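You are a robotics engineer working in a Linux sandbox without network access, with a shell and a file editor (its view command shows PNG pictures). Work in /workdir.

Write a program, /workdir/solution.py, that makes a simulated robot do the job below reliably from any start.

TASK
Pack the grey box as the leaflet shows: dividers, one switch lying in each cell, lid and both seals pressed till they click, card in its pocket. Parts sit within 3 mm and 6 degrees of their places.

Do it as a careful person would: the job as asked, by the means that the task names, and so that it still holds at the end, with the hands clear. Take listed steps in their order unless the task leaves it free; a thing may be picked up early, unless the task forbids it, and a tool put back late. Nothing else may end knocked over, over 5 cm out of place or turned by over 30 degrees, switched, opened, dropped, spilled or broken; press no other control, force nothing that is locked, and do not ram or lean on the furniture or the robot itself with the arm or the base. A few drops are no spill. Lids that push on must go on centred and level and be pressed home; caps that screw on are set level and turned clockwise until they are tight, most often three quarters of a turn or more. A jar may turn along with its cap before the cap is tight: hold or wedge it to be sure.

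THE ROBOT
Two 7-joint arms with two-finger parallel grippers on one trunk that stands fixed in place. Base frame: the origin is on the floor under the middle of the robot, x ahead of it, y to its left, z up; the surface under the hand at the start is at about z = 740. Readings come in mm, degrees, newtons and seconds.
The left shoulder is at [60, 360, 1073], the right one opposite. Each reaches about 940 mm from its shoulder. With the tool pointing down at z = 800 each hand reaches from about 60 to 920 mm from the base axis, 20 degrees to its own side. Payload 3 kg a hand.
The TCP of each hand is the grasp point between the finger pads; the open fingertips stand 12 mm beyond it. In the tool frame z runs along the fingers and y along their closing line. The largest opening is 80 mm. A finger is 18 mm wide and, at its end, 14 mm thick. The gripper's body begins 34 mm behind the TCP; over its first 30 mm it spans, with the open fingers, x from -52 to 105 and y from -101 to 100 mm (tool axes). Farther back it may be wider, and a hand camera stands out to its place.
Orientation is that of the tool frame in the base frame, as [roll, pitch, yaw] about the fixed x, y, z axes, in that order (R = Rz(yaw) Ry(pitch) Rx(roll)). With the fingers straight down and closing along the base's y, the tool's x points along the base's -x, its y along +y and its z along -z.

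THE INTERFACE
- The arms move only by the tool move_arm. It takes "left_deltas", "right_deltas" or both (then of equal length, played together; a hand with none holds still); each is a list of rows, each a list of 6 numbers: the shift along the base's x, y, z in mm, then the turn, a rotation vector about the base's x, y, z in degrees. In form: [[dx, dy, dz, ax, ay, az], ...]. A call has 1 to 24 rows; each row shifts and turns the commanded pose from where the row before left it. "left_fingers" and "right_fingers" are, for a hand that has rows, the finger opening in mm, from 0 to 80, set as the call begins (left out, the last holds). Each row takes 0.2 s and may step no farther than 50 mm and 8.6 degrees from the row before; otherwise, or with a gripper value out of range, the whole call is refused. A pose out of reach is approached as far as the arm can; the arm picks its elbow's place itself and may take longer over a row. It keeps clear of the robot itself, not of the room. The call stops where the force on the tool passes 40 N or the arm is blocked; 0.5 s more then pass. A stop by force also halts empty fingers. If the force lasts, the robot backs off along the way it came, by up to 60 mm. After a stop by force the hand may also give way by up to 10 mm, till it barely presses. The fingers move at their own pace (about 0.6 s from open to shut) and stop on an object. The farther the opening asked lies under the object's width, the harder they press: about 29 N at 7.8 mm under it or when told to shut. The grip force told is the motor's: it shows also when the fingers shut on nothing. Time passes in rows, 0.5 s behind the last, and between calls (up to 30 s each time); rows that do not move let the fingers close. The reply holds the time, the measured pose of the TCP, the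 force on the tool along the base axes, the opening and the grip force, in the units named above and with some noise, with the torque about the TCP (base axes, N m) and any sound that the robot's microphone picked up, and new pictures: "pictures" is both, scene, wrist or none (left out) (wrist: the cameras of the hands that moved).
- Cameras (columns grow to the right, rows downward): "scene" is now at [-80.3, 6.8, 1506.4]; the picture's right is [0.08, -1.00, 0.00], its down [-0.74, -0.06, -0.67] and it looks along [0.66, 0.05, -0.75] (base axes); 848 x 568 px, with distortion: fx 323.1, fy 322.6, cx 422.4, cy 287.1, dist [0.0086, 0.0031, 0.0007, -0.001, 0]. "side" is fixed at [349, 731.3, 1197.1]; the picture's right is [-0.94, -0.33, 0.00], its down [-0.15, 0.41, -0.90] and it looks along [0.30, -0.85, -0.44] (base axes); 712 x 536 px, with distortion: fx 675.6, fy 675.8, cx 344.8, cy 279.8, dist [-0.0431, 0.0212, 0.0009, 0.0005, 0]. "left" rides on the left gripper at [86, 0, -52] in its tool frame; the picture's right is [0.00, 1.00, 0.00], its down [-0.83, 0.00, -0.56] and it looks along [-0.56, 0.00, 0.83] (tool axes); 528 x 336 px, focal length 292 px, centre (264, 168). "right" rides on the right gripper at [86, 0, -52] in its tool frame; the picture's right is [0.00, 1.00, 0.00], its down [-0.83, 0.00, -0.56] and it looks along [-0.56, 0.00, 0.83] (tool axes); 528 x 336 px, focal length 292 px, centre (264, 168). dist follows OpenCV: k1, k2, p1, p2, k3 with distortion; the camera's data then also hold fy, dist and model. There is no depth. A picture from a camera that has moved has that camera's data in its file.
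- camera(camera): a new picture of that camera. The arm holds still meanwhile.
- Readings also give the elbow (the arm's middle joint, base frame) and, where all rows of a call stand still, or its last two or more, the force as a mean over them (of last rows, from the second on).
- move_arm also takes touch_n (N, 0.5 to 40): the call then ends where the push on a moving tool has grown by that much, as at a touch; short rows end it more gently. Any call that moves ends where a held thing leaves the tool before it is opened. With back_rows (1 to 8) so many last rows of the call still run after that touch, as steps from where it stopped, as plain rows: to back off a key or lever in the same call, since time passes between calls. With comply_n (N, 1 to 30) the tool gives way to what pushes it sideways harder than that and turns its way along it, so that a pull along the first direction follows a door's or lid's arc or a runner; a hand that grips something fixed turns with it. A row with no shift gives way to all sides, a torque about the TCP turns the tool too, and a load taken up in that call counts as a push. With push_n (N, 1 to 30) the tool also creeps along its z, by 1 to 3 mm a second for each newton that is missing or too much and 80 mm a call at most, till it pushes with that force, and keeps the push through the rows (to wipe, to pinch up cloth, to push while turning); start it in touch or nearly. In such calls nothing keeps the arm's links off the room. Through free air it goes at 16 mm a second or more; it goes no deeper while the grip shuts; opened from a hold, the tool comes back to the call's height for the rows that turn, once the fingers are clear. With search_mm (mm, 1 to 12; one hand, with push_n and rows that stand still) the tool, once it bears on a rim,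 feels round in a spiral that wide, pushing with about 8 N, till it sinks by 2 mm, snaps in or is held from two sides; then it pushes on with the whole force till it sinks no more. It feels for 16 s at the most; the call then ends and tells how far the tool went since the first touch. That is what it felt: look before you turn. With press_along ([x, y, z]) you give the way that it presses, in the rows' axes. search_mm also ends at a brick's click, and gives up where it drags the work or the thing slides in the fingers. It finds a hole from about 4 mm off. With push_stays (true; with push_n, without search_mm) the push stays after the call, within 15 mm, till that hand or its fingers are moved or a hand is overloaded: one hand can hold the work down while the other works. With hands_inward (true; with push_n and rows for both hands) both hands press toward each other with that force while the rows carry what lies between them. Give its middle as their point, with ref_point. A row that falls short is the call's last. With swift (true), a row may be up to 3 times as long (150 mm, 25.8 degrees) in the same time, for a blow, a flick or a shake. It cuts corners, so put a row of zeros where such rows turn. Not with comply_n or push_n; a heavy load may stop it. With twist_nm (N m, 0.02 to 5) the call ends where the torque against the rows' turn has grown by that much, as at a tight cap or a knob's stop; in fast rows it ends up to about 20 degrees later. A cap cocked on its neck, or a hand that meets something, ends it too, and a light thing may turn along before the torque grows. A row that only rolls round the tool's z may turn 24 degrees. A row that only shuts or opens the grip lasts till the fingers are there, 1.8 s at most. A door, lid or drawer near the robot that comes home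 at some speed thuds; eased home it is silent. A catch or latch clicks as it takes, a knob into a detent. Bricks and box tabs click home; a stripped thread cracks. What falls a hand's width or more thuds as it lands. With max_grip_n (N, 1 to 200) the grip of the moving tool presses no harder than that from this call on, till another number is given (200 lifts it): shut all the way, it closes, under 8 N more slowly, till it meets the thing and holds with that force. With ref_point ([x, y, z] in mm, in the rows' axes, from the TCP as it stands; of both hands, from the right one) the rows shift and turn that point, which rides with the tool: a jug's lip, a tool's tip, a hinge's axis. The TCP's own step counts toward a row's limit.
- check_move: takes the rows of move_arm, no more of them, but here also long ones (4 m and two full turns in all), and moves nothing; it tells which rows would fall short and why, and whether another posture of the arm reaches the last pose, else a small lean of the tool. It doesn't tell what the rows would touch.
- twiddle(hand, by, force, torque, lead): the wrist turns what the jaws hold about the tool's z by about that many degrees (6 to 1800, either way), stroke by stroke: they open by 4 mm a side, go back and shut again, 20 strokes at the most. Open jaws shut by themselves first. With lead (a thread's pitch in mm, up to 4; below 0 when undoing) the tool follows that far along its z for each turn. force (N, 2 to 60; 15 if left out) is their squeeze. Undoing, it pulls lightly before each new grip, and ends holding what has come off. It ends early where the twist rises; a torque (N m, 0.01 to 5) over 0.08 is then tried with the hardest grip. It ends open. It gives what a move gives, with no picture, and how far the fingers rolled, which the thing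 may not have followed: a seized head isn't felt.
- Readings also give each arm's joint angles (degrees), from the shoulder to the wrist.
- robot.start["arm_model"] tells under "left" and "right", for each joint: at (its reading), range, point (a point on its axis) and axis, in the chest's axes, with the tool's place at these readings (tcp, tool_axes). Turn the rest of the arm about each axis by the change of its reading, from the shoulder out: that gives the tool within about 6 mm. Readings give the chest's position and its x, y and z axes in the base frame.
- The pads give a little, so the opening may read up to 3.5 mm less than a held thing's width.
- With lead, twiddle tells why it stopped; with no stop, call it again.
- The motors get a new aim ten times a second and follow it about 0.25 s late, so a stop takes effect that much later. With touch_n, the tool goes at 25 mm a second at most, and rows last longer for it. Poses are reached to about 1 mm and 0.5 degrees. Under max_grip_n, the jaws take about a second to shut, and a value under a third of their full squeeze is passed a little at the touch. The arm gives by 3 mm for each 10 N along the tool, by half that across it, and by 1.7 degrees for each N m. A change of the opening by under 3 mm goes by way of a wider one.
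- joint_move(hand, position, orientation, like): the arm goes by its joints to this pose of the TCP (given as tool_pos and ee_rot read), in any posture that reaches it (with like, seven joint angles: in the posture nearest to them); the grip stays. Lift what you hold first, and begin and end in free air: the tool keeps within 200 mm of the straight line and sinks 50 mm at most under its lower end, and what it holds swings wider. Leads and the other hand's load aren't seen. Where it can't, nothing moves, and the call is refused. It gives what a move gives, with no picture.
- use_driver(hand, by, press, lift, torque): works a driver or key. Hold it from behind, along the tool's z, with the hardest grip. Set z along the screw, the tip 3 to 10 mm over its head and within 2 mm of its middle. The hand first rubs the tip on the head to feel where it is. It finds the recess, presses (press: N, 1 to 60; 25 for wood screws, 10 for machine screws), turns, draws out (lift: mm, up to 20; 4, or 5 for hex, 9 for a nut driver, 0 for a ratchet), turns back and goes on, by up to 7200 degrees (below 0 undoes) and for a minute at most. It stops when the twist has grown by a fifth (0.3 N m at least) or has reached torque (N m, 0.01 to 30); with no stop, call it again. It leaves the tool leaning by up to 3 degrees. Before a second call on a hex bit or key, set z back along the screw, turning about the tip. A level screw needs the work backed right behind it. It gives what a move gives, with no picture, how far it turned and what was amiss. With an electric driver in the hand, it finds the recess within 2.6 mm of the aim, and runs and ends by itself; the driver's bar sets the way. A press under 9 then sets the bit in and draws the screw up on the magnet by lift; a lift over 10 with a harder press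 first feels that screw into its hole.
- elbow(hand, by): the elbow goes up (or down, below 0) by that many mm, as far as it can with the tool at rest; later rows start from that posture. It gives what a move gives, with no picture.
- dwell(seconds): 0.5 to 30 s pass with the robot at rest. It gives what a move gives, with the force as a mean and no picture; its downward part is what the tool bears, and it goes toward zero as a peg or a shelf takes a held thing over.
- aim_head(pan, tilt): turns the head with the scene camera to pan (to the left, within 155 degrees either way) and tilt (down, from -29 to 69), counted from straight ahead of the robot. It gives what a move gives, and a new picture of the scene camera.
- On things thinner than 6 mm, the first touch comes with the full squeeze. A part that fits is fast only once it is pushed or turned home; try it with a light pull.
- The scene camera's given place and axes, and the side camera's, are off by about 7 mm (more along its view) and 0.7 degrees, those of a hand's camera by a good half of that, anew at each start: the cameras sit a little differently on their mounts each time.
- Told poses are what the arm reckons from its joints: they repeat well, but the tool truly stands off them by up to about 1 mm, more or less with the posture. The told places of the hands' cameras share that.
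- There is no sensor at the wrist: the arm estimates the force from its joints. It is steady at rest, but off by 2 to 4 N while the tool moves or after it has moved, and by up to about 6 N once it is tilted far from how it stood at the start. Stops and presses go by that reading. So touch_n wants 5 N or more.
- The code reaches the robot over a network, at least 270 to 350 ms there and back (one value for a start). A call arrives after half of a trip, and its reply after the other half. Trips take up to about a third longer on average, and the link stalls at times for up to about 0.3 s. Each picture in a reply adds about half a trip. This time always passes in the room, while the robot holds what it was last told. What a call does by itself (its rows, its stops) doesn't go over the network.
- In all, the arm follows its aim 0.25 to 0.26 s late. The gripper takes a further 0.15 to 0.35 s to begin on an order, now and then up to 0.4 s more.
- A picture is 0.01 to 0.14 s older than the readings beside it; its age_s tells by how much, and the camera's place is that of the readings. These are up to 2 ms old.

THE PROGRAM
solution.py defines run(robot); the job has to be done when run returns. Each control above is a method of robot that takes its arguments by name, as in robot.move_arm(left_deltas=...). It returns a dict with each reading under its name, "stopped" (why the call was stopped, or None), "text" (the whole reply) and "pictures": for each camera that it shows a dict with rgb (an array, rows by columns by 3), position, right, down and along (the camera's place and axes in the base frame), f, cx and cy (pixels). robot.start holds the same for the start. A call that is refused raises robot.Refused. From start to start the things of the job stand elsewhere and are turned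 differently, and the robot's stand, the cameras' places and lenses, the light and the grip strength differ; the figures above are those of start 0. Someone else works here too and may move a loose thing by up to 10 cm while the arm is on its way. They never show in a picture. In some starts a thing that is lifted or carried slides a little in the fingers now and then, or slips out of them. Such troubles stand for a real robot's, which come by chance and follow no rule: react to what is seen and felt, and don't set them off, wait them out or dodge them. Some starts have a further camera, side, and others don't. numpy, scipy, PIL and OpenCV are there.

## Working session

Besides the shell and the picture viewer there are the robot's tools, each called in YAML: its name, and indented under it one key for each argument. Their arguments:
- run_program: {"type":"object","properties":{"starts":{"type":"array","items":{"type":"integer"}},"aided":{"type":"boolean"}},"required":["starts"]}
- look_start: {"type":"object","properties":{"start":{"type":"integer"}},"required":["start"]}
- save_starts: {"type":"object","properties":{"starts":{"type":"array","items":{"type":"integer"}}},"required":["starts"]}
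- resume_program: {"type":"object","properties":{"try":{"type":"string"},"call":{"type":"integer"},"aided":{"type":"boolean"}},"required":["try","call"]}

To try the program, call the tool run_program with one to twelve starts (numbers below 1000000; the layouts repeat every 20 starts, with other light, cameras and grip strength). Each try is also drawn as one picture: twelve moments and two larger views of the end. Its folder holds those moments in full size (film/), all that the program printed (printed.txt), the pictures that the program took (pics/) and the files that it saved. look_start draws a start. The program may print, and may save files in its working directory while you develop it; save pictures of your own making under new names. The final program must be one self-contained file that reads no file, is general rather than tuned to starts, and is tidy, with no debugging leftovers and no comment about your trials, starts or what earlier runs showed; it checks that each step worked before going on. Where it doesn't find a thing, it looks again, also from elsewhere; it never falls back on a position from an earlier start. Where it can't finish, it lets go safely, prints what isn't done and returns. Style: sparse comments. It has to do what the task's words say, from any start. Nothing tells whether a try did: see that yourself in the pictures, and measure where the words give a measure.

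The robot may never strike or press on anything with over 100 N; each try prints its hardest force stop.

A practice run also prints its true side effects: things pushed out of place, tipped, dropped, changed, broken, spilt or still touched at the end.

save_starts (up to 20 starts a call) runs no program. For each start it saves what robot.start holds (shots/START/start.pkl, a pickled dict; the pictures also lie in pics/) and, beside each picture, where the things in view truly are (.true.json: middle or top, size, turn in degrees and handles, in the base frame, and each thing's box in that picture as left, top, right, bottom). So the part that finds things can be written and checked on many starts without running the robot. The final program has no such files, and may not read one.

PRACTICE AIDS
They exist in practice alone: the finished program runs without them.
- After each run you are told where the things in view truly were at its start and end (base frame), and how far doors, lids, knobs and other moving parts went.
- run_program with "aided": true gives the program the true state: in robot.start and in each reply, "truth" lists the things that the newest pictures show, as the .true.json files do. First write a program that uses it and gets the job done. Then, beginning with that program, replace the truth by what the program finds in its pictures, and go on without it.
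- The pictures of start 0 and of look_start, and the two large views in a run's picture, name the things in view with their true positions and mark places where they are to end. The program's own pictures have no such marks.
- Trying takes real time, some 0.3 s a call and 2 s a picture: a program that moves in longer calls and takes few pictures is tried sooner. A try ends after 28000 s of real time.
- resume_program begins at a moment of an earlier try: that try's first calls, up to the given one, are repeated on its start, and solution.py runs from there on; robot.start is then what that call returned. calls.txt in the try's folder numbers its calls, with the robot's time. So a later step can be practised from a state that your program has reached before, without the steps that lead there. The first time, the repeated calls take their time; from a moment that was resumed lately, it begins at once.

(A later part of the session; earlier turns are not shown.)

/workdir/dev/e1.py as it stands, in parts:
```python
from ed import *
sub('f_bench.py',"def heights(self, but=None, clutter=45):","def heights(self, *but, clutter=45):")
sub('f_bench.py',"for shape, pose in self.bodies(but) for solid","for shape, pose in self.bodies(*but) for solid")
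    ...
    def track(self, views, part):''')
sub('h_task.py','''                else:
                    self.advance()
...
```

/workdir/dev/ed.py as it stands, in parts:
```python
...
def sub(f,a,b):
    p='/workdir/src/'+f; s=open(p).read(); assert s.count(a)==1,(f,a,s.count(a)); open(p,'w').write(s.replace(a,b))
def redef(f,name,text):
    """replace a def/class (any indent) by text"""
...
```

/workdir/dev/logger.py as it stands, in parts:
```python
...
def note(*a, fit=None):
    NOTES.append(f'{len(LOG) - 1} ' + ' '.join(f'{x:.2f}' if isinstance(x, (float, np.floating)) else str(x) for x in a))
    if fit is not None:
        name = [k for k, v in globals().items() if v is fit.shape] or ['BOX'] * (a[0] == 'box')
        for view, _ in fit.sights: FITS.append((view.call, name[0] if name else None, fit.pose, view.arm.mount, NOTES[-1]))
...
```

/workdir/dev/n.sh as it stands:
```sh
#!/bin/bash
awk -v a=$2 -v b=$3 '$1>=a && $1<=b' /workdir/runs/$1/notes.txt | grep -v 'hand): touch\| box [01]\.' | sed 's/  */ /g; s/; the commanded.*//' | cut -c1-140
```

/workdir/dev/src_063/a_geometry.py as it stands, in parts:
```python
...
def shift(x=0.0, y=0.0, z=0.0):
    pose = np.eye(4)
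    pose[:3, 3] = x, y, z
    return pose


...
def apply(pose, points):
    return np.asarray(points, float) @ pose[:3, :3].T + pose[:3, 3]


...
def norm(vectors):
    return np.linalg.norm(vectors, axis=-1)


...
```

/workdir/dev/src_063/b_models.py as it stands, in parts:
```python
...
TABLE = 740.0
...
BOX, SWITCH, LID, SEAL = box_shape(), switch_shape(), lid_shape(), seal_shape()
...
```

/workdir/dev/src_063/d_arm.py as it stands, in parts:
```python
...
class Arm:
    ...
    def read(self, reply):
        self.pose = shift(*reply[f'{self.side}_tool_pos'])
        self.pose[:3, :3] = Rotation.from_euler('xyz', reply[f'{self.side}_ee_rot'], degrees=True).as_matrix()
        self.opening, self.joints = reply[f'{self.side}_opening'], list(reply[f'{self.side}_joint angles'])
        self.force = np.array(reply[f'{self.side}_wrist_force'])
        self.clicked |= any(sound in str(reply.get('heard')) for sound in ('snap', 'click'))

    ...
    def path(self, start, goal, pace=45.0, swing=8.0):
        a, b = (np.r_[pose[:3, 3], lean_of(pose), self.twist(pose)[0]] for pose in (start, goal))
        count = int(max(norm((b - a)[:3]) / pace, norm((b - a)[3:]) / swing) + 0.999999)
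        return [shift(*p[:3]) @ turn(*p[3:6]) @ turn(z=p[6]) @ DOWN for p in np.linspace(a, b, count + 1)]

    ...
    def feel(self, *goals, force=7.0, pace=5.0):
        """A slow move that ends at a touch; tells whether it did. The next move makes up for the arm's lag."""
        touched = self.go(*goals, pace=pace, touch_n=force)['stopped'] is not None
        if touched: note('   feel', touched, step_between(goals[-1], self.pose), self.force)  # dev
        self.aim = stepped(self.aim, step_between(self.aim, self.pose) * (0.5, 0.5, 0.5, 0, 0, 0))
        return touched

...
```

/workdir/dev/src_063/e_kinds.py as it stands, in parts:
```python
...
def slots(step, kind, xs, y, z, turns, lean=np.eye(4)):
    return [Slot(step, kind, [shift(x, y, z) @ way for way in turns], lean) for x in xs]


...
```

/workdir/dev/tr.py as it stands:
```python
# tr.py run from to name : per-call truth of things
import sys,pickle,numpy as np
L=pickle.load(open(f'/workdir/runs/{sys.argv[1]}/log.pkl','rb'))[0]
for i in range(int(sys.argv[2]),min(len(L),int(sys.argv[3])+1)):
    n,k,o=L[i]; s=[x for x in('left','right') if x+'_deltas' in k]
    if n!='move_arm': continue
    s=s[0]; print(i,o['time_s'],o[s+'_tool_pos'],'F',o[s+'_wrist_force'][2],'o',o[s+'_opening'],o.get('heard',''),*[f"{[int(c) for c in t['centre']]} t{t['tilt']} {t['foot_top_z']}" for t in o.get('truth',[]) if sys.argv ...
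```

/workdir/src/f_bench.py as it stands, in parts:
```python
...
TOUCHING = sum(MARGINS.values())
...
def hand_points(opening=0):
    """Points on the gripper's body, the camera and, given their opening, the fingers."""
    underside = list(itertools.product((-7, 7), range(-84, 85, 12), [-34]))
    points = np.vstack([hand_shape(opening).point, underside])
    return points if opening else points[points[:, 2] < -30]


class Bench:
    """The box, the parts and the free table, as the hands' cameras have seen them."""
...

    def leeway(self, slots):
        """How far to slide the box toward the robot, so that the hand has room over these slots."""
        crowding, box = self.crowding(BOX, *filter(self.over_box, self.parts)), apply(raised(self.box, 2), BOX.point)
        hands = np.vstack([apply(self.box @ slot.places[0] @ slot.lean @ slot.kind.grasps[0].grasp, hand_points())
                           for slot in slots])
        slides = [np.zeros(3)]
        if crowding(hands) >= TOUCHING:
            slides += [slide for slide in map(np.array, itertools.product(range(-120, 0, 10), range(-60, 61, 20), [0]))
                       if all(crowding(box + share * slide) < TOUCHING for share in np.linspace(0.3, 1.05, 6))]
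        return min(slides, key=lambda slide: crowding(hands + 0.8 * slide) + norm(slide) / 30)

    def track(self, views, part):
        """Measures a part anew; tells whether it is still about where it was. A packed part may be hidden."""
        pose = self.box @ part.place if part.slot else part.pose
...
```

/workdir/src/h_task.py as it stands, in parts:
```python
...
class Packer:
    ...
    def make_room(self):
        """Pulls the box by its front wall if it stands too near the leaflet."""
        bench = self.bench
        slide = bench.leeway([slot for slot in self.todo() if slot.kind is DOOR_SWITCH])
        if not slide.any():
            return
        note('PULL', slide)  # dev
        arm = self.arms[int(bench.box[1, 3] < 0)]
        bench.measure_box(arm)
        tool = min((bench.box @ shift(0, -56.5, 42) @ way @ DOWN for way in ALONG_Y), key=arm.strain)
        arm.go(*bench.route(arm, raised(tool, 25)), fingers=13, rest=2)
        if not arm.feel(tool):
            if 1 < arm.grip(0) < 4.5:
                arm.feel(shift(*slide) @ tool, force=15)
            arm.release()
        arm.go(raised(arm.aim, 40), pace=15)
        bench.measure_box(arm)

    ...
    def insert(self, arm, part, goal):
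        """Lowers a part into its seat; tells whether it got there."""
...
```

View /workdir/runs/068_start131/film.png

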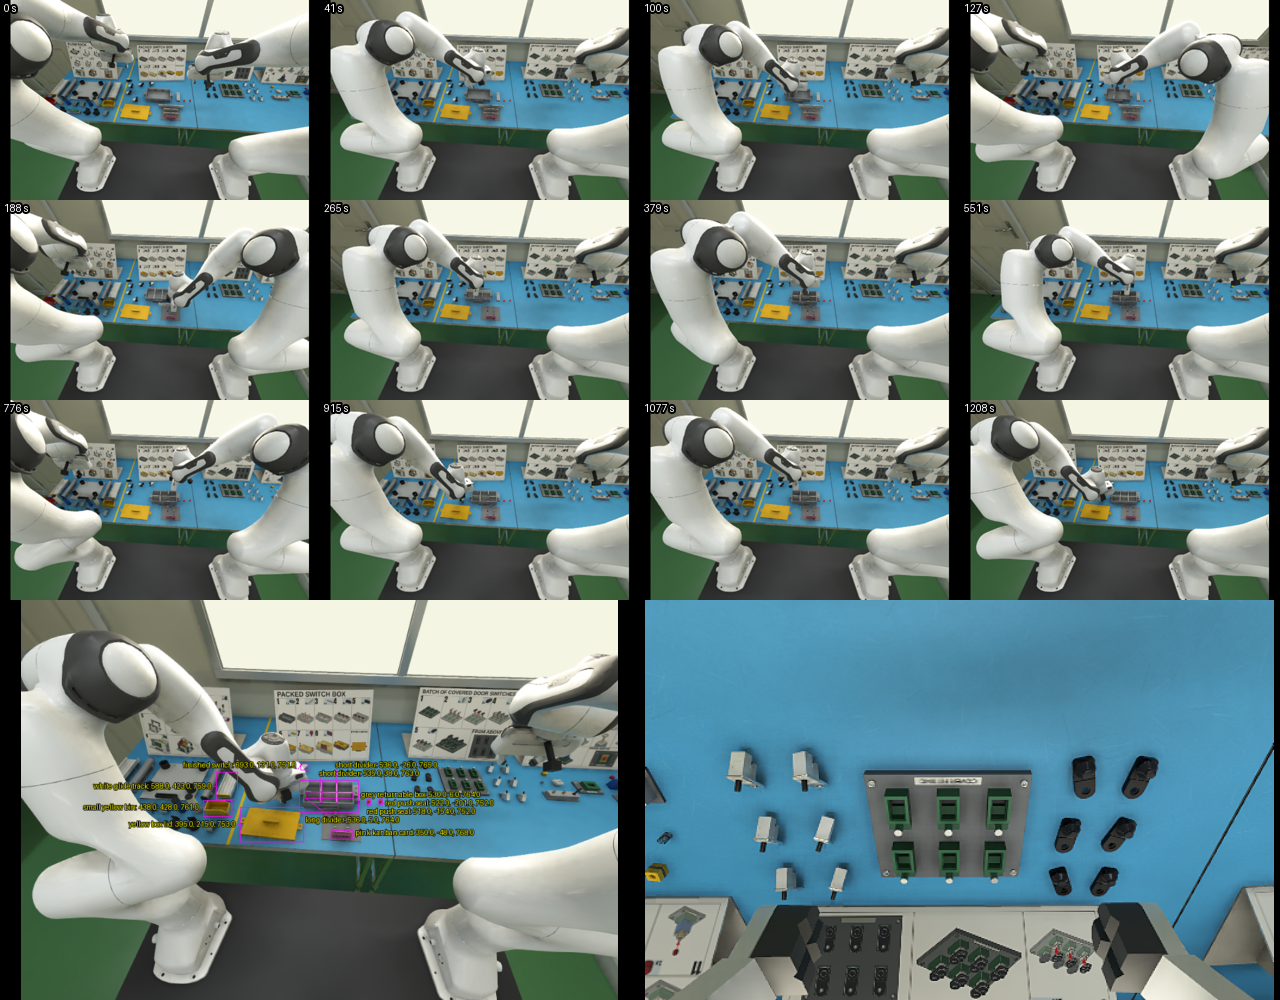

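```bash
cd /workdir && python3 - <<'EOF'
import sys; sys.path.insert(0,'dev')
from ed import sub
print(open('dev/ed.py').read())
EOF
sed -n 1,206p src/a_geometry.py | grep -n "^def \|^class " ; cat src/e_kinds.py
```

```text
import re
def sub(f,a,b):
    p='/workdir/src/'+f; s=open(p).read(); assert s.count(a)==1,(f,a,s.count(a)); open(p,'w').write(s.replace(a,b))
def redef(f,name,text):
    """replace a def/class (any indent) by text"""
    p='/workdir/src/'+f; L=open(p).read().split('\n')
    I=[i for i,l in enumerate(L) if re.match(r'\s*(def|class) '+name+r'\b',l)]; assert len(I)==1,(name,I)
    i=I[0]; ind=len(L[i])-len(L[i].lstrip()); j=i+1
    while j<len(L) and (not L[j].strip() or len(L[j])-len(L[j].lstrip())>ind): j+=1
    while not L[j-1].strip(): j-=1
    new=text.strip('\n').split('\n') if text.strip() else []
    if not new:
        while not L[i-1].strip(): i-=1
    open(p,'w').write('\n'.join(L[:i]+new+L[j:]))

20:def shift(x=0.0, y=0.0, z=0.0):
26:def turn(x=0.0, y=0.0, z=0.0):
32:def raised(pose, by):
36:def nudge(six):
40:def six_of(pose):
44:def inv(pose):
48:def apply(pose, points):
52:def yaw_of(pose):
56:def tilt_of(pose):
60:def levelled(pose, pivot):
65:def wrap(angle, period=360):
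69:def norm(vectors):
73:def unit(vector):
77:def step_between(a, b):
82:def stepped(pose, step):
90:class Solid:
111:def block(xs, ys, zs, paint, spacing=2.5):
115:def ring(centre, radius, axis, count=20):
121:class Shape:
202:def joined(base, bodies):


# ---------------------------------------------------------------- how the parts are held and where they go

# grasp is the tool's pose in the part's frame and width what lies between the pads.
# They open wider than that by room, and may shut narrower by give.
Hold = namedtuple('Hold', 'grasp width cost room give', defaults=[0.0, 10.0, 2.5])
# A slot has one or more places that look alike. lean is how the part is tilted from its place as it is let go.
Slot = namedtuple('Slot', 'step kind places lean')


def pinches(point, frames, pitches, width, cost=0.0, back=6.0, room=10.0):
    """Holds that close along the y of each frame, pitched about it, with the TCP that far back from the point."""
    return [Hold(shift(*point) @ frame @ DOWN @ turn(y=pitch) @ shift(z=-back), width, cost, room)
            for frame in frames for pitch in pitches]


def rocked(angle, y, z):
    """A turn toward +y about the line along x at this y and z."""
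    return shift(0, y, z) @ turn(x=-angle) @ shift(0, -y, -z)


def descent(*heights, x=0.0, y=0.0):
    return [(x, y, height) for height in heights]


class Kind:
    """A part goes into the box in one of its grasps; the other holds serve to bring it into a better place first.

    It is lowered by way of the stages, each an offset from its seat. presses are the forces to try, if it has to click.
    play scales how far it may have slid or swung out of a grasp, for each shift and turn.
    """

    def __init__(self, name, shape, grasps, others, stages, presses=(), play=1):
        self.name, self.shape, self.grasps, self.play = name, shape, grasps, play
        self.stages, self.hover, self.presses = stages, stages[0][2], presses
        self.racked, self.stands = shape in (SHORT, LONG, CARD), shape not in (SEAL, CARD)
        self.holds = grasps + [hold for hold in others if
                               hand_shape(hold.width + 5).clearance(apply(inv(hold.grasp), shape.point)).min() > 1.3]
        ticks = [np.linspace(-half, half, int(half / 2) + 2) for half in shape.corners[:, :2].max(0)]
        self.footprint = np.array(list(itertools.product(*ticks, [0])))

    def fits(self, grasp):
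        """Whether the part can go into the box as it is held."""
        steps = np.array([step_between(hold.grasp, grasp) for hold in self.grasps]) / self.play
        return np.any((norm(steps[:, :3]) < 5) & (norm(steps[:, 3:]) < 5.5))

    def tidied(self, pose, box):
        """Of the poses that look alike, the one that suits the holds and places; upright if it nearly is."""
        if self.shape is SEAL:
            pose = pose @ turn(z=np.degrees(np.arctan2(pose[2, 1], pose[2, 0])))
        if self.racked:
            pose = max((pose @ way for way in ALONG_Y), key=lambda turned: turned[:3, 0] @ box[:3, 0])
        return levelled(pose, self.shape.middle) if tilt_of(pose) < 4 else pose


AHEAD, ABOUT = [np.eye(4)], [turn(z=180)]
ALONG_Y, ALONG_X = AHEAD + ABOUT, [turn(z=90), turn(z=-90)]
ALONG_Z, ANY_SIDE = [turn(x=90), turn(x=-90)], [turn(z=yaw) for yaw in range(0, 360, 15)]
STRAIGHT, LEANING, ROUND = (0, 10, -10), (20, -20, 30, -30, 40, -40), range(0, 360, 15)


def divider_kind(name, shape, off, pitches):
    grasps = pinches((-off, 0, 24), AHEAD, pitches, 3) + pinches((off, 0, 24), ABOUT, pitches, 3)
    others = []
    for x in np.array([-1, -0.4, 0.4, 1]) * shape.corners[:, 0].max() * 0.8:
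        others += pinches((x, 0, 16), ALONG_Y, ROUND, 3, cost=1, back=13)
        others += pinches((x, 0, 16), ALONG_Z, (0, 180), 32, cost=3, back=TIP, room=8)
    zigzag = [(2 * (-1) ** k, 0, 33 - 1.3 * k) for k in range(6)]
    return Kind(name, shape, grasps, others, descent(48, 39, 33.5) + zigzag + descent(25, -3))


def switch_kind():
    def also_narrow(holds):
        return holds + [hold._replace(room=6, cost=hold.cost + 4) for hold in holds]

    grasps = pinches((14.5, -6.1, 21), AHEAD, STRAIGHT, 7.4) + pinches((14.5, -6.1, 21), ABOUT, STRAIGHT, 7.4, cost=3)
    others = (pinches((14.5, -6.1, 19), ALONG_Y, LEANING, 7.4, cost=1, back=4)
              + pinches((14.5, -6.1, 11.1), ALONG_Y, ROUND, 7.4, cost=1, back=13.5)
              + pinches((-8.35, 8, 11.1), ALONG_X, ROUND, 23.5, cost=1, back=8)
              + pinches((-13.8, 16, 11.1), ALONG_Z, ROUND, 13, cost=2, back=8)
              + pinches((6, -6.1, 11.1), ALONG_Z, ROUND, 21.6, cost=3, back=8)
              + pinches((0, -6.1, 11.1), ALONG_X, ROUND, 49.4, cost=5, back=7))
    return Kind('switch', SWITCH, also_narrow(grasps), also_narrow(others), descent(46, 40, 15, 0))


SHORT_DIVIDER = divider_kind('short divider', SHORT, 16, STRAIGHT + LEANING[:2])
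LONG_DIVIDER = divider_kind('long divider', LONG, 12, STRAIGHT)
DIVIDERS = SHORT_DIVIDER, LONG_DIVIDER
DOOR_SWITCH = switch_kind()
BOX_LID = Kind('lid', LID, pinches((0, 0, 17), ALONG_Y, STRAIGHT + LEANING[:2], 9.8),
               pinches((0, 0, 19), ALONG_Y, LEANING[2:], 9.8),
               descent(28, 18, 10, 4), (20, 27, 30, 33, 35, 37))
PUSH_SEAL = Kind('seal', SEAL, pinches((0, 0, 21.5), ANY_SIDE, STRAIGHT + LEANING[:4], 13.2),
                 pinches((0, 0, 0.8), ALONG_Y, range(60, 121, 15), 4.6, back=7.7)
                 + pinches((0, 0, 0.8), ALONG_Y, range(240, 301, 15), 4.6, back=7.7)
                 + pinches((0, 0, 3), ANY_SIDE[::2], range(140, 221, 20), 4.6, back=7)
                 + pinches((0, 0, 20), ALONG_Y, ROUND, 13.2, cost=1, back=7.7)
                 + pinches((0, 0, 12.5), ALONG_Z, ROUND, 25, cost=3, back=7.7),
                 descent(28, 22, 16, 4), (7, 10, 14, 18))
KANBAN = Kind('card', CARD, pinches((0, 0, 47), ALONG_Y, STRAIGHT, 1.5),
              [hold for point in itertools.product((-27, 27), [0], (9, 41)) for hold in pinches(point, ALONG_Y, ROUND, 1.5, 1)]
              + pinches((0, 0, 11), ALONG_X, (90, -90), 72, cost=4, back=TIP, room=8),
              descent(46, 36, 27, 19, y=-0.7) + descent(16, 0), play=(5, 1, 2.5, 1, 5, 1))


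def slots(step, kind, xs, y, z, turns, lean=np.eye(4)):
    return [Slot(step, kind, [shift(x, y, z) @ way for way in turns], lean) for x in xs]


# A switch is tipped in its cell, so that the opening fingers clear the walls.
CELLS = (-64.33, 0, 64.33)
LEAFLET = (slots('the short dividers', SHORT_DIVIDER, (-32.17, 32.17), 0, 4, ALONG_X)
           + slots('the long divider', LONG_DIVIDER, [0], 0, 4, AHEAD)
           + slots('the back row of switches', DOOR_SWITCH, CELLS, 28.25, 4, AHEAD, rocked(7.5, -2.4, 0))
           + slots('the front row of switches', DOOR_SWITCH, CELLS, -28.25, 4, AHEAD, rocked(10, -2.4, 0))
           + slots('the lid', BOX_LID, [0], 0, 33.6, ALONG_Y)
           + slots('the seals', PUSH_SEAL, (-110, 110), 0, 25.2, ANY_SIDE[::2])
           + slots('the card', KANBAN, [0], -66, 4, AHEAD, shift(y=-0.5) @ rocked(3, 0, 0)))


class Part:
    """grasp is the tool's pose in the part's frame while it is held; place is its pose in the box's once packed."""

    def __init__(self, kind, pose):
        self.kind, self.shape, self.pose = kind, kind.shape, pose
        self.grasp = self.width = self.slot = self.place = None
        self.tried, self.corrections = [], 0

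    @property
    def middle(self):
        return apply(self.pose, self.shape.middle)
```

```bash
cd /workdir && python3 - <<'EOF'
import sys; sys.path.insert(0,'dev')
from ed import sub, redef
redef('f_bench.py','leeway','''
    def leeway(self, slots):
        """How far to slide the box toward the robot, so that the hand has room over these slots."""
        crowding = self.crowding(BOX, *filter(self.over_box, self.parts))
        outline = apply(self.box, BOX.point) * (1, 1, 0) + (0, 0, TABLE + 2)
        hands = np.vstack([apply(self.box @ slot.places[0] @ slot.lean @ slot.kind.grasps[0].grasp, hand_points())
                           for slot in slots])
        slides = [np.zeros(3)]
        if crowding(hands) >= TOUCHING:
            slides += [slide for slide in map(np.array, itertools.product(range(-100, -10, 10), range(-60, 61, 20), [0]))
                       if all(crowding(outline + share * slide) < 2 for share in np.linspace(0.3, 1.05, 6))]
        return min(slides, key=lambda slide: crowding(hands + 0.8 * slide) + norm(slide) / 30)
''')
sub('h_task.py','''                arm.feel(shift(*slide) @ tool, force=15)
''','''                arm.feel(shift(*slide) @ tool, force=15)
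                bench.box = shift(*(arm.pose - tool)[:2, 3]) @ bench.box
''')
EOF
cat > dev/ov_pull.py <<'EOF'

# ---- development only: force one pull
_OFF = []
def _leeway(self, slots):
    crowding = self.crowding(BOX, *filter(self.over_box, self.parts))
    outline = apply(self.box, BOX.point) * (1, 1, 0) + (0, 0, TABLE + 2)
    hands = np.vstack([apply(self.box @ slot.places[0] @ slot.lean @ slot.kind.grasps[0].grasp, hand_points())
                       for slot in slots])
    if not _OFF:
        _OFF.append(next((o for o in range(0, 400, 5) if crowding(hands + (o, 0, 0)) >= TOUCHING), 0) + 25)
        note('OFFSET', _OFF[0])
    hands = hands + (_OFF[0], 0, 0)
    slides = [np.zeros(3)]
    if crowding(hands) >= TOUCHING:
        slides += [slide for slide in map(np.array, itertools.product(range(-100, -10, 10), range(-60, 61, 20), [0]))
                   if all(crowding(outline + share * slide) < 2 for share in np.linspace(0.3, 1.05, 6))]
    return min(slides, key=lambda slide: crowding(hands + 0.8 * slide) + norm(slide) / 30)
Bench.leeway = _leeway
EOF
./build.sh dev/logger.py dev/ov_pull.py
```

```text
1957 solution.py
```

run_program:
  starts: [159,128,131,132,133,134]
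  aided: true

```text
start 159: the program ran to its end; ended at 790 s after 360 calls; force stops 0; side effects: none; picture: runs/069_start159/film.png
truly, at the start (base frame, mm): grey returnable box middle [725.0, -158.0, 760.0], turned -79.0 degrees; short divider middle [519.0, -248.0, 759.0], turned -90.0 degrees; short divider middle [485.0, -248.0, 759.0], turned -90.0 degrees; long divider middle [553.0, -248.0, 759.0], turned -90.0 degrees; finished switch middle [616.0, 95.0, 751.0], turned -4.0 degrees; finished switch middle [617.0, 15.0, 751.0], turned -2.0 degrees; finished switch middle [694.0, 86.0, 751.0], turned 1.0 degrees; finished switch middle [706.0, 13.0, 751.0], turned -1.0 degrees; finished switch middle [843.0, 179.0, 751.0], turned 94.0 degrees; finished switch middle [780.0, 107.0, 751.0], turned 81.0 degrees; pink kanban card middle [450.0, -248.0, 768.0], turned -90.0 degrees; yellow box lid middle [499.0, 20.0, 753.0], turned -90.0 degrees; red push seal middle [474.0, -134.0, 752.0], turned -110.0 degrees; red push seal middle [639.0, -335.0, 752.0], turned 140.0 degrees; steel pipe clip middle [460.0, 228.0, 753.0], turned -97.0 degrees; small yellow bin middle [538.0, 228.0, 761.0], turned 3.0 degrees
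truly, at the end (base frame, mm): grey returnable box middle [678.0, -156.0, 760.0], turned -78.0 degrees; short divider middle [677.0, -123.0, 760.0], turned -168.0 degrees; short divider middle [690.0, -185.0, 760.0], turned -168.0 degrees; long divider middle [683.0, -154.0, 760.0], turned -78.0 degrees; finished switch middle [710.0, -148.0, 755.0], turned -77.0 degrees; finished switch middle [725.0, -211.0, 755.0], turned -76.0 degrees; finished switch middle [697.0, -86.0, 755.0], turned -78.0 degrees; finished switch middle [669.0, -224.0, 755.0], turned -78.0 degrees; finished switch middle [657.0, -161.0, 755.0], turned -76.0 degrees; finished switch middle [643.0, -98.0, 755.0], turned -79.0 degrees; pink kanban card middle [620.0, -168.0, 769.0], turned -78.0 degrees; yellow box lid middle [683.0, -154.0, 786.0], turned -78.0 degrees; red push seal middle [660.0, -47.0, 778.0], turned -66.0 degrees; red push seal middle [706.0, -262.0, 778.0], turned 62.0 degrees; short blue post middle [532.0, 548.0, 775.0], turned -90.0 degrees; black pipe saddle middle [460.0, 554.0, 762.0], turned -84.0 degrees
truly, parts that move: second cover tip slides from 0 (shut) to 4 (open) mm: 0 at the start, 0 to 0 on the way, 0 at the end
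166 the fingers missed a switch; 319 a part slipped out of the fingers
cpu 107 s, calls 361

start 128: the program ran to its end; ended at 709 s after 318 calls; force stops 0; side effects: none; picture: runs/069_start128/film.png
truly, at the start (base frame, mm): grey returnable box middle [546.0, -53.0, 760.0], turned -90.0 degrees; short divider middle [419.0, -148.0, 759.0], turned -90.0 degrees; short divider middle [385.0, -148.0, 759.0], turned -90.0 degrees; long divider middle [453.0, -148.0, 759.0], turned -90.0 degrees; finished switch middle [514.0, 227.0, 751.0], turned -24.0 degrees; finished switch middle [618.0, 204.0, 751.0], turned 29.0 degrees; finished switch middle [762.0, 220.0, 751.0], turned 160.0 degrees; finished switch middle [593.0, 131.0, 751.0], turned 1.0 degrees; finished switch middle [510.0, 137.0, 751.0], turned 71.0 degrees; finished switch middle [673.0, 96.0, 751.0], turned 134.0 degrees; pink kanban card middle [350.0, -148.0, 768.0], turned -90.0 degrees; yellow box lid middle [391.0, 91.0, 753.0], turned -84.0 degrees; red push seal middle [680.0, -38.0, 752.0], turned -139.0 degrees; red push seal middle [653.0, -254.0, 752.0], turned 122.0 degrees; small yellow bin middle [438.0, 328.0, 761.0], turned 3.0 degrees; long cream post middle [432.0, 410.0, 787.0], turned -90.0 degrees
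truly, at the end (base frame, mm): grey returnable box middle [546.0, -52.0, 760.0], turned -90.0 degrees; short divider middle [552.0, -84.0, 760.0], turned 180.0 degrees; short divider middle [552.0, -21.0, 760.0], turned 0.0 degrees; long divider middle [552.0, -53.0, 760.0], turned -90.0 degrees; finished switch middle [579.0, -118.0, 755.0], turned -90.0 degrees; finished switch middle [579.0, -53.0, 755.0], turned -91.0 degrees; finished switch middle [524.0, 12.0, 755.0], turned -90.0 degrees; finished switch middle [581.0, 11.0, 755.0], turned -90.0 degrees; finished switch middle [523.0, -53.0, 755.0], turned -91.0 degrees; finished switch middle [524.0, -118.0, 755.0], turned -89.0 degrees; pink kanban card middle [488.0, -52.0, 769.0], turned -90.0 degrees; yellow box lid middle [552.0, -53.0, 786.0], turned -90.0 degrees; red push seal middle [551.0, -163.0, 778.0], turned 11.0 degrees; red push seal middle [553.0, 57.0, 778.0], turned -28.0 degrees; short blue post middle [432.0, 472.0, 775.0], turned -90.0 degrees; short blue post middle [432.0, 648.0, 775.0], turned -90.0 degrees
truly, parts that move: first cover tip slides from 0 (shut) to 4 (open) mm: 0 at the start, 0 to 0 on the way, 0 at the end; second cover tip slides from 0 (shut) to 4 (open) mm: 0 at the start, 0 to 0 on the way, 0 at the end

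cpu 63 s, calls 319

start 131: the program ran to its end; ended at 1460 s after 452 calls; force stops 0; side effects: none; picture: runs/069_start131/film.png
truly, at the start (base frame, mm): grey returnable box middle [556.0, 56.0, 760.0], turned -91.0 degrees; short divider middle [419.0, -48.0, 759.0], turned -90.0 degrees; short divider middle [385.0, -48.0, 759.0], turned -90.0 degrees; long divider middle [453.0, -48.0, 759.0], turned -90.0 degrees; finished switch middle [582.0, 306.0, 751.0], turned -14.0 degrees; finished switch middle [730.0, 339.0, 751.0], turned -84.0 degrees; finished switch middle [693.0, 131.0, 751.0], turned 178.0 degrees; finished switch middle [512.0, 236.0, 751.0], turned -4.0 degrees; finished switch middle [661.0, 305.0, 751.0], turned -10.0 degrees; finished switch middle [683.0, 216.0, 751.0], turned -29.0 degrees; pink kanban card middle [350.0, -48.0, 768.0], turned -90.0 degrees; yellow box lid middle [395.0, 215.0, 753.0], turned -93.0 degrees; red push seal middle [522.0, -201.0, 752.0], turned 168.0 degrees; red push seal middle [518.0, -154.0, 752.0], turned -137.0 degrees; white glide track middle [588.0, 423.0, 759.0], turned -90.0 degrees; second cover tip middle [590.0, -364.0, 758.0], slid to 0.0 (shut 0.0, open 4.0)
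truly, at the end (base frame, mm): grey returnable box middle [469.0, 182.0, 760.0], turned -147.0 degrees; short divider middle [500.0, 194.0, 760.0], turned -57.0 degrees; short divider middle [446.0, 160.0, 760.0], turned 123.0 degrees; long divider middle [473.0, 177.0, 760.0], turned -147.0 degrees; finished switch middle [440.0, 121.0, 755.0], turned -147.0 degrees; finished switch middle [462.0, 205.0, 755.0], turned -147.0 degrees; finished switch middle [516.0, 239.0, 755.0], turned -147.0 degrees; finished switch middle [548.0, 190.0, 755.0], turned -146.0 degrees; finished switch middle [493.0, 157.0, 755.0], turned -147.0 degrees; finished switch middle [409.0, 169.0, 755.0], turned -147.0 degrees; pink kanban card middle [350.0, -48.0, 768.0], turned -90.0 degrees; yellow box lid middle [473.0, 177.0, 786.0], turned -147.0 degrees; red push seal middle [380.0, 117.0, 778.0], turned -70.0 degrees; red push seal middle [369.0, 102.0, 747.0], turned 135.0 degrees; long cream post middle [432.0, 510.0, 787.0], turned -90.0 degrees; short blue post middle [432.0, 572.0, 775.0], turned -90.0 degrees
truly, parts that move: second cover tip slides from 0 (shut) to 4 (open) mm: 0 at the start, 0 to 0 on the way, 0 at the end; first cover tip slides from 0 (shut) to 4 (open) mm: 0 at the start, 0 to 0 on the way, 0 at the end; fourth cover tip slides from 0 (shut) to 4 (open) mm: 0 at the start, 0 to 0 on the way, 0 at the end; third cover tip slides from 0 (shut) to 4 (open) mm: 0 at the start, 0 to 0 on the way, 0 at the end
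Stopped: the box was not found. Not done: the seals, the card.
272 a part slipped out of the fingers; 296 a seal is not where it was; 310 the box was not found; 331 the box was not found; 344 the box was not found; 354 the box was not found; 364 the box was not found; 374 the box was not found; 386 the box was not found; 396 the box was not found; 408 the box was not found; 418 the box was not found; 428 the box was not found; 438 the box was not found; 450 the box was not found
cpu 360 s, calls 453

start 132: the program ran to its end; ended at 1152 s after 463 calls; force stops 0; side effects: none; picture: runs/069_start132/film.png
truly, at the start (base frame, mm): grey returnable box middle [552.0, -6.0, 760.0], turned -87.0 degrees; short divider middle [419.0, -98.0, 759.0], turned -90.0 degrees; short divider middle [385.0, -98.0, 759.0], turned -90.0 degrees; long divider middle [453.0, -98.0, 759.0], turned -90.0 degrees; finished switch middle [514.0, 276.0, 751.0], turned -9.0 degrees; finished switch middle [698.0, 68.0, 751.0], turned -71.0 degrees; finished switch middle [602.0, 258.0, 751.0], turned 24.0 degrees; finished switch middle [524.0, 203.0, 751.0], turned -12.0 degrees; finished switch middle [691.0, 156.0, 751.0], turned -114.0 degrees; finished switch middle [669.0, -186.0, 751.0], turned -86.0 degrees; pink kanban card middle [350.0, -98.0, 768.0], turned -90.0 degrees; yellow box lid middle [389.0, 145.0, 753.0], turned -96.0 degrees; red push seal middle [528.0, -203.0, 752.0], turned 6.0 degrees; red push seal middle [444.0, -231.0, 752.0], turned 31.0 degrees; second cover tip middle [590.0, -414.0, 758.0], slid to 0.0 (shut 0.0, open 4.0); black switch cover middle [604.0, -416.0, 748.0], turned -9.0 degrees
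truly, at the end (base frame, mm): grey returnable box middle [520.0, 34.0, 760.0], turned -88.0 degrees; short divider middle [525.0, 66.0, 760.0], turned 2.0 degrees; short divider middle [528.0, 3.0, 760.0], turned -178.0 degrees; long divider middle [526.0, 35.0, 760.0], turned -88.0 degrees; finished switch middle [553.0, 100.0, 755.0], turned -87.0 degrees; finished switch middle [497.0, 33.0, 755.0], turned -88.0 degrees; finished switch middle [555.0, 36.0, 755.0], turned -87.0 degrees; finished switch middle [557.0, -29.0, 755.0], turned -87.0 degrees; finished switch middle [496.0, 97.0, 755.0], turned -87.0 degrees; finished switch middle [502.0, -32.0, 755.0], turned -86.0 degrees; pink kanban card middle [462.0, 32.0, 769.0], turned -88.0 degrees; yellow box lid middle [526.0, 34.0, 786.0], turned -88.0 degrees; red push seal middle [522.0, 144.0, 778.0], turned -23.0 degrees; red push seal middle [531.0, -76.0, 778.0], turned 62.0 degrees; short blue post middle [432.0, 522.0, 775.0], turned -90.0 degrees; long cream post middle [432.0, 460.0, 787.0], turned -90.0 degrees
truly, parts that move: second cover tip slides from 0 (shut) to 4 (open) mm: 0 at the start, 0 to 0 on the way, 0 at the end; first cover tip slides from 0 (shut) to 4 (open) mm: 0 at the start, 0 to 0 on the way, 0 at the end
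39 a divider may have swung in the fingers, where th; 76 a divider may have swung in the fingers, where th; 255 a part slipped out of the fingers; 369 a part slipped out of the fingers
cpu 160 s, calls 464

start 133: the program ran to its end; ended at 786 s after 360 calls; force stops 0; side effects: none; picture: runs/069_start133/film.png
truly, at the start (base frame, mm): grey returnable box middle [704.0, 59.0, 760.0], turned -85.0 degrees; short divider middle [569.0, -48.0, 759.0], turned -90.0 degrees; short divider middle [535.0, -48.0, 759.0], turned -90.0 degrees; long divider middle [603.0, -48.0, 759.0], turned -90.0 degrees; finished switch middle [657.0, 232.0, 751.0], turned 48.0 degrees; finished switch middle [833.0, 73.0, 751.0], turned -171.0 degrees; finished switch middle [743.0, 230.0, 751.0], turned 79.0 degrees; finished switch middle [808.0, 319.0, 751.0], turned -105.0 degrees; finished switch middle [886.0, 323.0, 751.0], turned 67.0 degrees; finished switch middle [825.0, 153.0, 751.0], turned -9.0 degrees; pink kanban card middle [500.0, -48.0, 768.0], turned -90.0 degrees; yellow box lid middle [538.0, 237.0, 753.0], turned -89.0 degrees; red push seal middle [641.0, -152.0, 752.0], turned -19.0 degrees; red push seal middle [592.0, -173.0, 752.0], turned -76.0 degrees; small yellow bin middle [588.0, 428.0, 761.0], turned 3.0 degrees; steel pipe clip middle [510.0, 428.0, 753.0], turned -97.0 degrees
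truly, at the end (base frame, mm): grey returnable box middle [675.0, 78.0, 760.0], turned -85.0 degrees; short divider middle [678.0, 110.0, 760.0], turned 5.0 degrees; short divider middle [683.0, 47.0, 760.0], turned 5.0 degrees; long divider middle [681.0, 78.0, 760.0], turned -85.0 degrees; finished switch middle [702.0, 144.0, 755.0], turned -86.0 degrees; finished switch middle [646.0, 139.0, 755.0], turned -85.0 degrees; finished switch middle [712.0, 15.0, 755.0], turned -86.0 degrees; finished switch middle [707.0, 80.0, 755.0], turned -86.0 degrees; finished switch middle [657.0, 11.0, 755.0], turned -85.0 degrees; finished switch middle [652.0, 76.0, 755.0], turned -85.0 degrees; pink kanban card middle [616.0, 74.0, 769.0], turned -86.0 degrees; yellow box lid middle [680.0, 79.0, 786.0], turned -85.0 degrees; red push seal middle [689.0, -31.0, 778.0], turned 136.0 degrees; red push seal middle [672.0, 188.0, 778.0], turned -41.0 degrees; long cream post middle [582.0, 510.0, 787.0], turned -90.0 degrees; short blue post middle [582.0, 572.0, 775.0], turned -90.0 degrees
truly, parts that move: first cover tip slides from 0 (shut) to 4 (open) mm: 0 at the start, 0 to 0 on the way, 0 at the end; second cover tip slides from 0 (shut) to 4 (open) mm: 0 at the start, 0 to 0 on the way, 0 at the end
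81 a divider may have swung in the fingers, where th; 265 a lid is not where it was
cpu 96 s, calls 361

start 134: the program ran to its end; ended at 876 s after 389 calls; force stops 0; side effects: none; picture: runs/069_start134/film.png
truly, at the start (base frame, mm): grey returnable box middle [500.0, 6.0, 760.0], turned -90.0 degrees; short divider middle [369.0, -98.0, 759.0], turned -90.0 degrees; short divider middle [335.0, -98.0, 759.0], turned -90.0 degrees; long divider middle [403.0, -98.0, 759.0], turned -90.0 degrees; finished switch middle [462.0, 239.0, 751.0], turned 124.0 degrees; finished switch middle [323.0, 33.0, 751.0], turned 122.0 degrees; finished switch middle [463.0, 164.0, 751.0], turned 175.0 degrees; finished switch middle [729.0, 248.0, 751.0], turned 27.0 degrees; finished switch middle [610.0, 284.0, 751.0], turned 146.0 degrees; finished switch middle [547.0, 179.0, 751.0], turned 59.0 degrees; pink kanban card middle [300.0, -98.0, 768.0], turned -90.0 degrees; yellow box lid middle [326.0, 203.0, 753.0], turned 92.0 degrees; red push seal middle [590.0, -14.0, 752.0], turned 28.0 degrees; red push seal middle [658.0, 32.0, 752.0], turned -73.0 degrees; leaflet middle [809.0, -32.0, 873.0], turned -96.0 degrees; fourth cover tip middle [620.0, -414.0, 758.0], slid to 0.0 (shut 0.0, open 4.0)
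truly, at the end (base frame, mm): grey returnable box middle [476.0, 48.0, 760.0], turned -90.0 degrees; short divider middle [482.0, 16.0, 760.0], turned -180.0 degrees; short divider middle [481.0, 80.0, 760.0], turned 0.0 degrees; long divider middle [481.0, 48.0, 760.0], turned -90.0 degrees; finished switch middle [452.0, 112.0, 755.0], turned -90.0 degrees; finished switch middle [509.0, 112.0, 755.0], turned -90.0 degrees; finished switch middle [510.0, 47.0, 755.0], turned -90.0 degrees; finished switch middle [454.0, 47.0, 755.0], turned -89.0 degrees; finished switch middle [453.0, -16.0, 755.0], turned -90.0 degrees; finished switch middle [509.0, -16.0, 755.0], turned -89.0 degrees; pink kanban card middle [417.0, 48.0, 769.0], turned -90.0 degrees; yellow box lid middle [481.0, 48.0, 786.0], turned 90.0 degrees; red push seal middle [482.0, -62.0, 778.0], turned 59.0 degrees; red push seal middle [481.0, 158.0, 778.0], turned -104.0 degrees; short blue post middle [382.0, 522.0, 775.0], turned -90.0 degrees; first cover tip middle [540.0, -478.0, 758.0], slid to 0.0 (shut 0.0, open 4.0)
truly, parts that move: fourth cover tip slides from 0 (shut) to 4 (open) mm: 0 at the start, 0 to 0 on the way, 0 at the end; first cover tip slides from 0 (shut) to 4 (open) mm: 0 at the start, 0 to 0 on the way, 0 at the end

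cpu 101 s, calls 390
```

```bash
cd /workdir && grep -n 'PULL' runs/069_start131/notes.txt; dev/n.sh 069_start131 258 335 | head -70; python3 dev/tr.py 069_start131 255 312 box | head -30
```

```text
65:92 PULL [-30  20   0]
258 press 4 [529. -35.2 802.6] [-0.1 -0.1 3. ] True
261 box 3.00 0.84 726 [ 0.18 0.51 -0.02 0.04 -0.01 0.18]
261 DONE seal
261 PLAN seal pack 2.07 left [ 518.37 -153.77 -0.78] [-110. 0. 0.] hold 13.20 0.00 0.00
264 box 3.00 0.89 726 [-0.46 -0.56 0.49 -0.01 0.04 -0.25]
265 track seal 0.83 57 [-0.47 -0.23 -0.29 0.02 -0.06 0.23]
269 grip 12.70 [-0.2 0.9 -0.2]
271 MOVE pack 0.86 left [-110. 0. 25.2 0. 0. -60. ]
272 !! stopped in row 15 (left hand): the held thing left the tool
272 TROUBLE a part slipped out of the fingers
275 box 3.00 0.92 1398 [ 0.3 0.18 -0.54 0.07 0.03 0.04]
275 locate [(-0.05, 0.0, 11), (-0.05, 0.0, 0), (-0.05, 0.0, 4), (-0.05, 0.0, 6)]
279 box 3.00 0.84 1714 [-0.15 0.05 0.02 0.01 0.04 0.09]
279 locate [(1.01, 0.92, 131), (0.98, 0.92, 129), (0.98, 0.91, 130), (0.98, 0.91, 130)]
279 located seal 1.01 0.92 [128.95 3.05 6.78 49.17 -78.61 -65.24]
279 PLAN seal set down 63.57 right [531.38 -53.81 -78.9 ] [ 364.72 97.93 -110.67] hold 5 -66.00 8.00
281 box 3.00 0.84 727 [ 0.23 0.24 0.08 0.04 -0. 0.11]
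282 track seal 0.88 76 [-0.57 0.4 -0.05 0. -0.07 1.04]
286 grip 3.80 [0. 0.3 0.3]
288 MOVE set down 47.62 right [ 364.85 97.74 745.94 -103.15 -33.14 -109.89]
289 held seal 0.32 23 [-0.38 -0.72 -0.3 0.01 -0.3 0.01] 3.80
289 SWUNG 0.56 18 [ 2.8 -0.39 3.84 0. -26.85 0.01]
292 feel True [ 0.08 0.6 12.25 0.01 0.25 -0.03] [ 0.9 1. -1. ]
294 PLAN seal hand over 31.31 right [ 364.89 98.34 -109.66] [510. -9.07 -84.58] hold 4.60 -0.00 3.00
296 track seal 0.39 79 [-3.94 2.7 0.06 0. 0.01 0.59]
296 TROUBLE a seal is not where it was
300 locate [(0.82, 0.82, 169), (0.8, 0.81, 168), (0.8, 0.82, 167), (0.79, 0.79, 167)]
303 locate [(0.82, 0.79, 182), (0.8, 0.79, 179), (0.8, 0.78, 182), (0.77, 0.78, 173)]
303 located seal 0.82 0.79 [ -39.27 -152.46 24.68 0.43 2.37 74.24]
303 PLAN seal pack 1.75 left [380.1 117.43 115.7 ] [-110. 0. 0.] hold 13.20 75.00 0.00
305 box 3.00 0.03 727 [-1.38 1.2 0.03 0. 0. 0.37]
310 TROUBLE the box was not found
313 locate [(0.72, 0.76, 182), (0.72, 0.75, 181), (0.7, 0.75, 182), (0.7, 0.7, 180)]
316 locate [(0.74, 0.76, 175), (0.73, 0.75, 175), (0.72, 0.73, 180), (0.72, 0.71, 173)]
319 locate [(0.62, 0.58, 155), (0.62, 0.55, 154), (0.61, 0.46, 257), (0.61, 0.55, 160)]
323 locate [(0.45, 0.88, 243), (0.44, 0.87, 245), (0.44, 0.88, 243), (0.43, 0.87, 241)]
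323 found seal 0.81 [365.48 98.73 739.51 0.22 0.21 -0.41]
323 PLAN seal pack 1.66 left [365.48 98.73 -0.41] [-110. 0. 120.] hold 13.20 180.00 0.00
326 box 3.00 0.04 727 [ 0.03 -0.05 0.01 -0. 0. 0.14]
331 TROUBLE the box was not found
334 locate [(0.85, 0.83, 169), (0.83, 0.83, 170), (0.82, 0.82, 167), (0.79, 0.82, 167)]
255 552.0 [528.6, -35.2, 812.5] F -0.6 o 20.9 
256 553.7 [528.5, -34.8, 810.9] F 0.1 o 0.0 
257 555.8 [529.0, -35.2, 802.5] F 7.5 o 0.0 snap
258 557.9 [529.0, -35.2, 802.6] F 3.0 o 0.0 
259 559.2 [528.6, -34.8, 830.9] F -0.4 o 0.0 
260 565.1 [513.4, 70.8, 876.3] F -0.1 o 79.9  [526, 75, 760] t0 [740.0, 780.0] [531, 75, 786] t0 [774.0, 799.0]
261 566.4 [512.8, 76.1, 876.3] F 0.0 o 79.9  [526, 75, 760] t0 [740.0, 780.0] [531, 75, 786] t0 [774.0, 799.0]
262 572.1 [498.5, -559.0, 1008.1] F 0.5 o 79.9 
264 576.3 [513.0, 75.5, 878.3] F 0.8 o 79.9  [526, 75, 760] t0 [740.0, 780.0] [531, 75, 786] t0 [774.0, 799.0]
265 579.1 [518.6, -153.7, 836.9] F 1.6 o 79.9 
266 581.2 [517.9, -153.9, 811.3] F -0.7 o 22.8 
267 583.2 [518.1, -154.0, 781.9] F -0.6 o 22.8 
268 584.7 [518.5, -153.7, 766.9] F 0.0 o 22.8 
269 586.0 [518.4, -153.6, 767.0] F -0.2 o 12.7 
270 587.5 [518.1, -154.3, 786.2] F -0.7 o 12.7 
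272 591.8 [525.8, 22.2, 854.6] F -1.3 o 0.0  [526, 75, 760] t0 [740.0, 780.0] [531, 75, 786] t0 [774.0, 799.0]
273 595.5 [506.7, 20.9, 878.4] F -1.3 o 79.8  [526, 75, 760] t0 [740.0, 780.0] [531, 75, 786] t0 [774.0, 799.0]
274 599.4 [520.6, 38.9, 878.1] F -0.5 o 79.8  [526, 75, 760] t0 [740.0, 780.0] [531, 75, 786] t0 [774.0, 799.0]
275 603.3 [541.3, 30.2, 878.0] F -1.8 o 79.8  [526, 75, 760] t0 [740.0, 780.0] [531, 75, 786] t0 [774.0, 799.0]
276 625.1 [499.3, 558.3, 1009.6] F -1.8 o 79.8 
277 628.9 [512.5, -23.8, 877.8] F 0.1 o 79.9 
278 632.4 [527.1, -42.5, 878.7] F -0.7 o 79.9 
279 635.8 [548.0, -33.5, 878.0] F 1.5 o 79.9 
281 664.4 [513.6, 76.5, 878.7] F -0.2 o 79.9  [526, 75, 760] t0 [740.0, 780.0] [531, 75, 786] t0 [774.0, 799.0]
282 668.4 [535.1, -66.2, 830.5] F -0.7 o 79.9 
283 670.5 [535.0, -62.2, 799.3] F -0.5 o 9.7 
284 672.6 [533.6, -57.8, 768.6] F -0.7 o 9.7 
285 674.0 [533.1, -57.1, 754.9] F 0.3 o 9.7 
286 675.4 [532.9, -57.1, 754.7] F 0.3 o 3.8 
287 676.9 [533.3, -57.3, 774.0] F -3.2 o 3.8 
```

```bash
cd /workdir && python3 dev/tr.py 069_start131 287 312 box | cut -c1-130 | head -30; cat dev/sheet.py; python3 dev/sheet.py 069_start131 0.8 3 289 310
```

```text
287 676.9 [533.3, -57.3, 774.0] F -3.2 o 3.8 
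289 681.0 [362.6, 94.9, 809.3] F -1.9 o 3.8 
290 683.4 [364.9, 98.1, 782.0] F -2.5 o 3.8 
291 685.1 [365.6, 97.7, 767.0] F 0.6 o 3.8 
292 686.5 [365.6, 97.9, 767.4] F -1.0 o 3.8 
293 688.0 [365.6, 97.8, 767.4] F -1.0 o 13.9 
294 689.5 [376.8, 106.7, 809.5] F -1.2 o 13.9 
296 714.4 [361.4, 95.6, 833.8] F -1.2 o 79.9 
297 720.1 [500.8, -558.4, 1009.9] F -0.4 o 79.9 
298 723.8 [356.3, 103.7, 877.1] F -0.9 o 79.8 
299 727.6 [370.1, 122.1, 877.3] F -0.7 o 79.8 
300 731.4 [391.1, 113.2, 877.4] F -1.5 o 79.8 
301 753.3 [360.9, 114.7, 877.5] F 0.7 o 79.8 
302 757.1 [374.9, 133.1, 876.9] F -1.4 o 79.8 
303 761.0 [396.2, 124.3, 876.9] F 0.6 o 79.8 
305 782.7 [513.6, 72.2, 876.9] F -1.3 o 79.8 
306 786.2 [486.9, -49.7, 1068.5] F -0.9 o 79.8 
307 789.7 [396.9, -49.6, 1068.4] F -1.1 o 79.8 
308 794.0 [596.9, -49.8, 1068.2] F 1.4 o 79.8 
309 797.9 [476.8, 150.4, 1068.2] F -1.0 o 79.8  [469, 182, 760] t0 [740.0, 780.0] [473, 177, 786] t0 [774.0, 799.0]
310 802.6 [477.5, -249.7, 1068.5] F 1.4 o 79.8 
311 807.6 [361.4, 117.9, 878.1] F 2.1 o 79.8 
312 811.5 [376.1, 135.8, 878.0] F -1.8 o 79.8 
import sys,glob,cv2,numpy as np
d,k,cols=sys.argv[1],float(sys.argv[2]),int(sys.argv[3]); a,b=int(sys.argv[4]),int(sys.argv[5])
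ims=[]
for f in sorted(glob.glob(f'/workdir/runs/{d}/pics/*.png')):
    n=int(f.split('/')[-1][:3])
    if a<=n<=b:
        im=cv2.resize(cv2.imread(f),None,fx=k,fy=k,interpolation=cv2.INTER_AREA); cv2.putText(im,str(n),(2,12),0,.45,(0,0,255),1); ims.append(im)
while len(ims)%cols: ims.append(ims[0]*0)
cv2.imwrite('/workdir/pics/a.png',np.vstack([np.hstack(ims[i:i+cols]) for i in range(0,len(ims),cols)]))
```

View /workdir/pics/a.png

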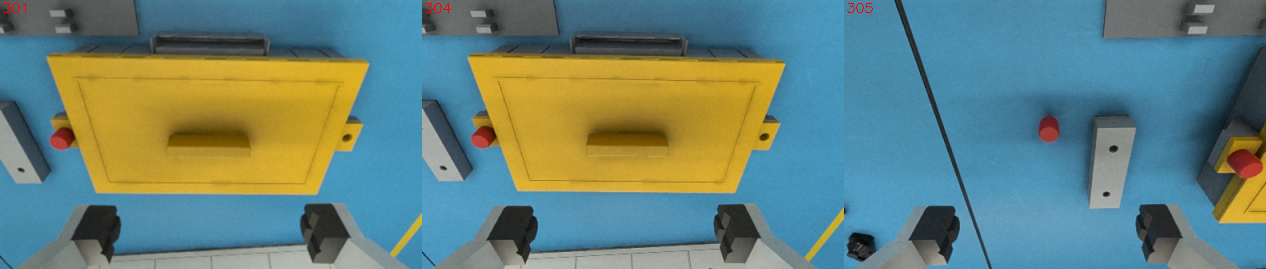

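```bash
cd /workdir && ls runs/069_start131/pics/*.png | sed 's/.*\///' | awk -F_ '$1>305 && $1<375' | tr '\n' ' '; python3 dev/sheet.py 069_start131 0.75 4 326 366
```

```text
314_left.png 315_left.png 316_left.png 319_right.png 320_right.png 321_right.png 324_right.png 325_right.png 332_right.png 340_right.png 342_left.png 343_left.png 344_left.png 345_left.png 347_left.png 348_left.png 350_left.png 351_left.png 352_left.png 353_left.png 355_left.png 356_left.png 357_left.png 358_left.png 359_left.png 360_left.png 362_left.png 363_left.png 364_left.png 365_left.png 366_left.png 369_right.png 370_right.png 371_right.png 374_left.png 
```

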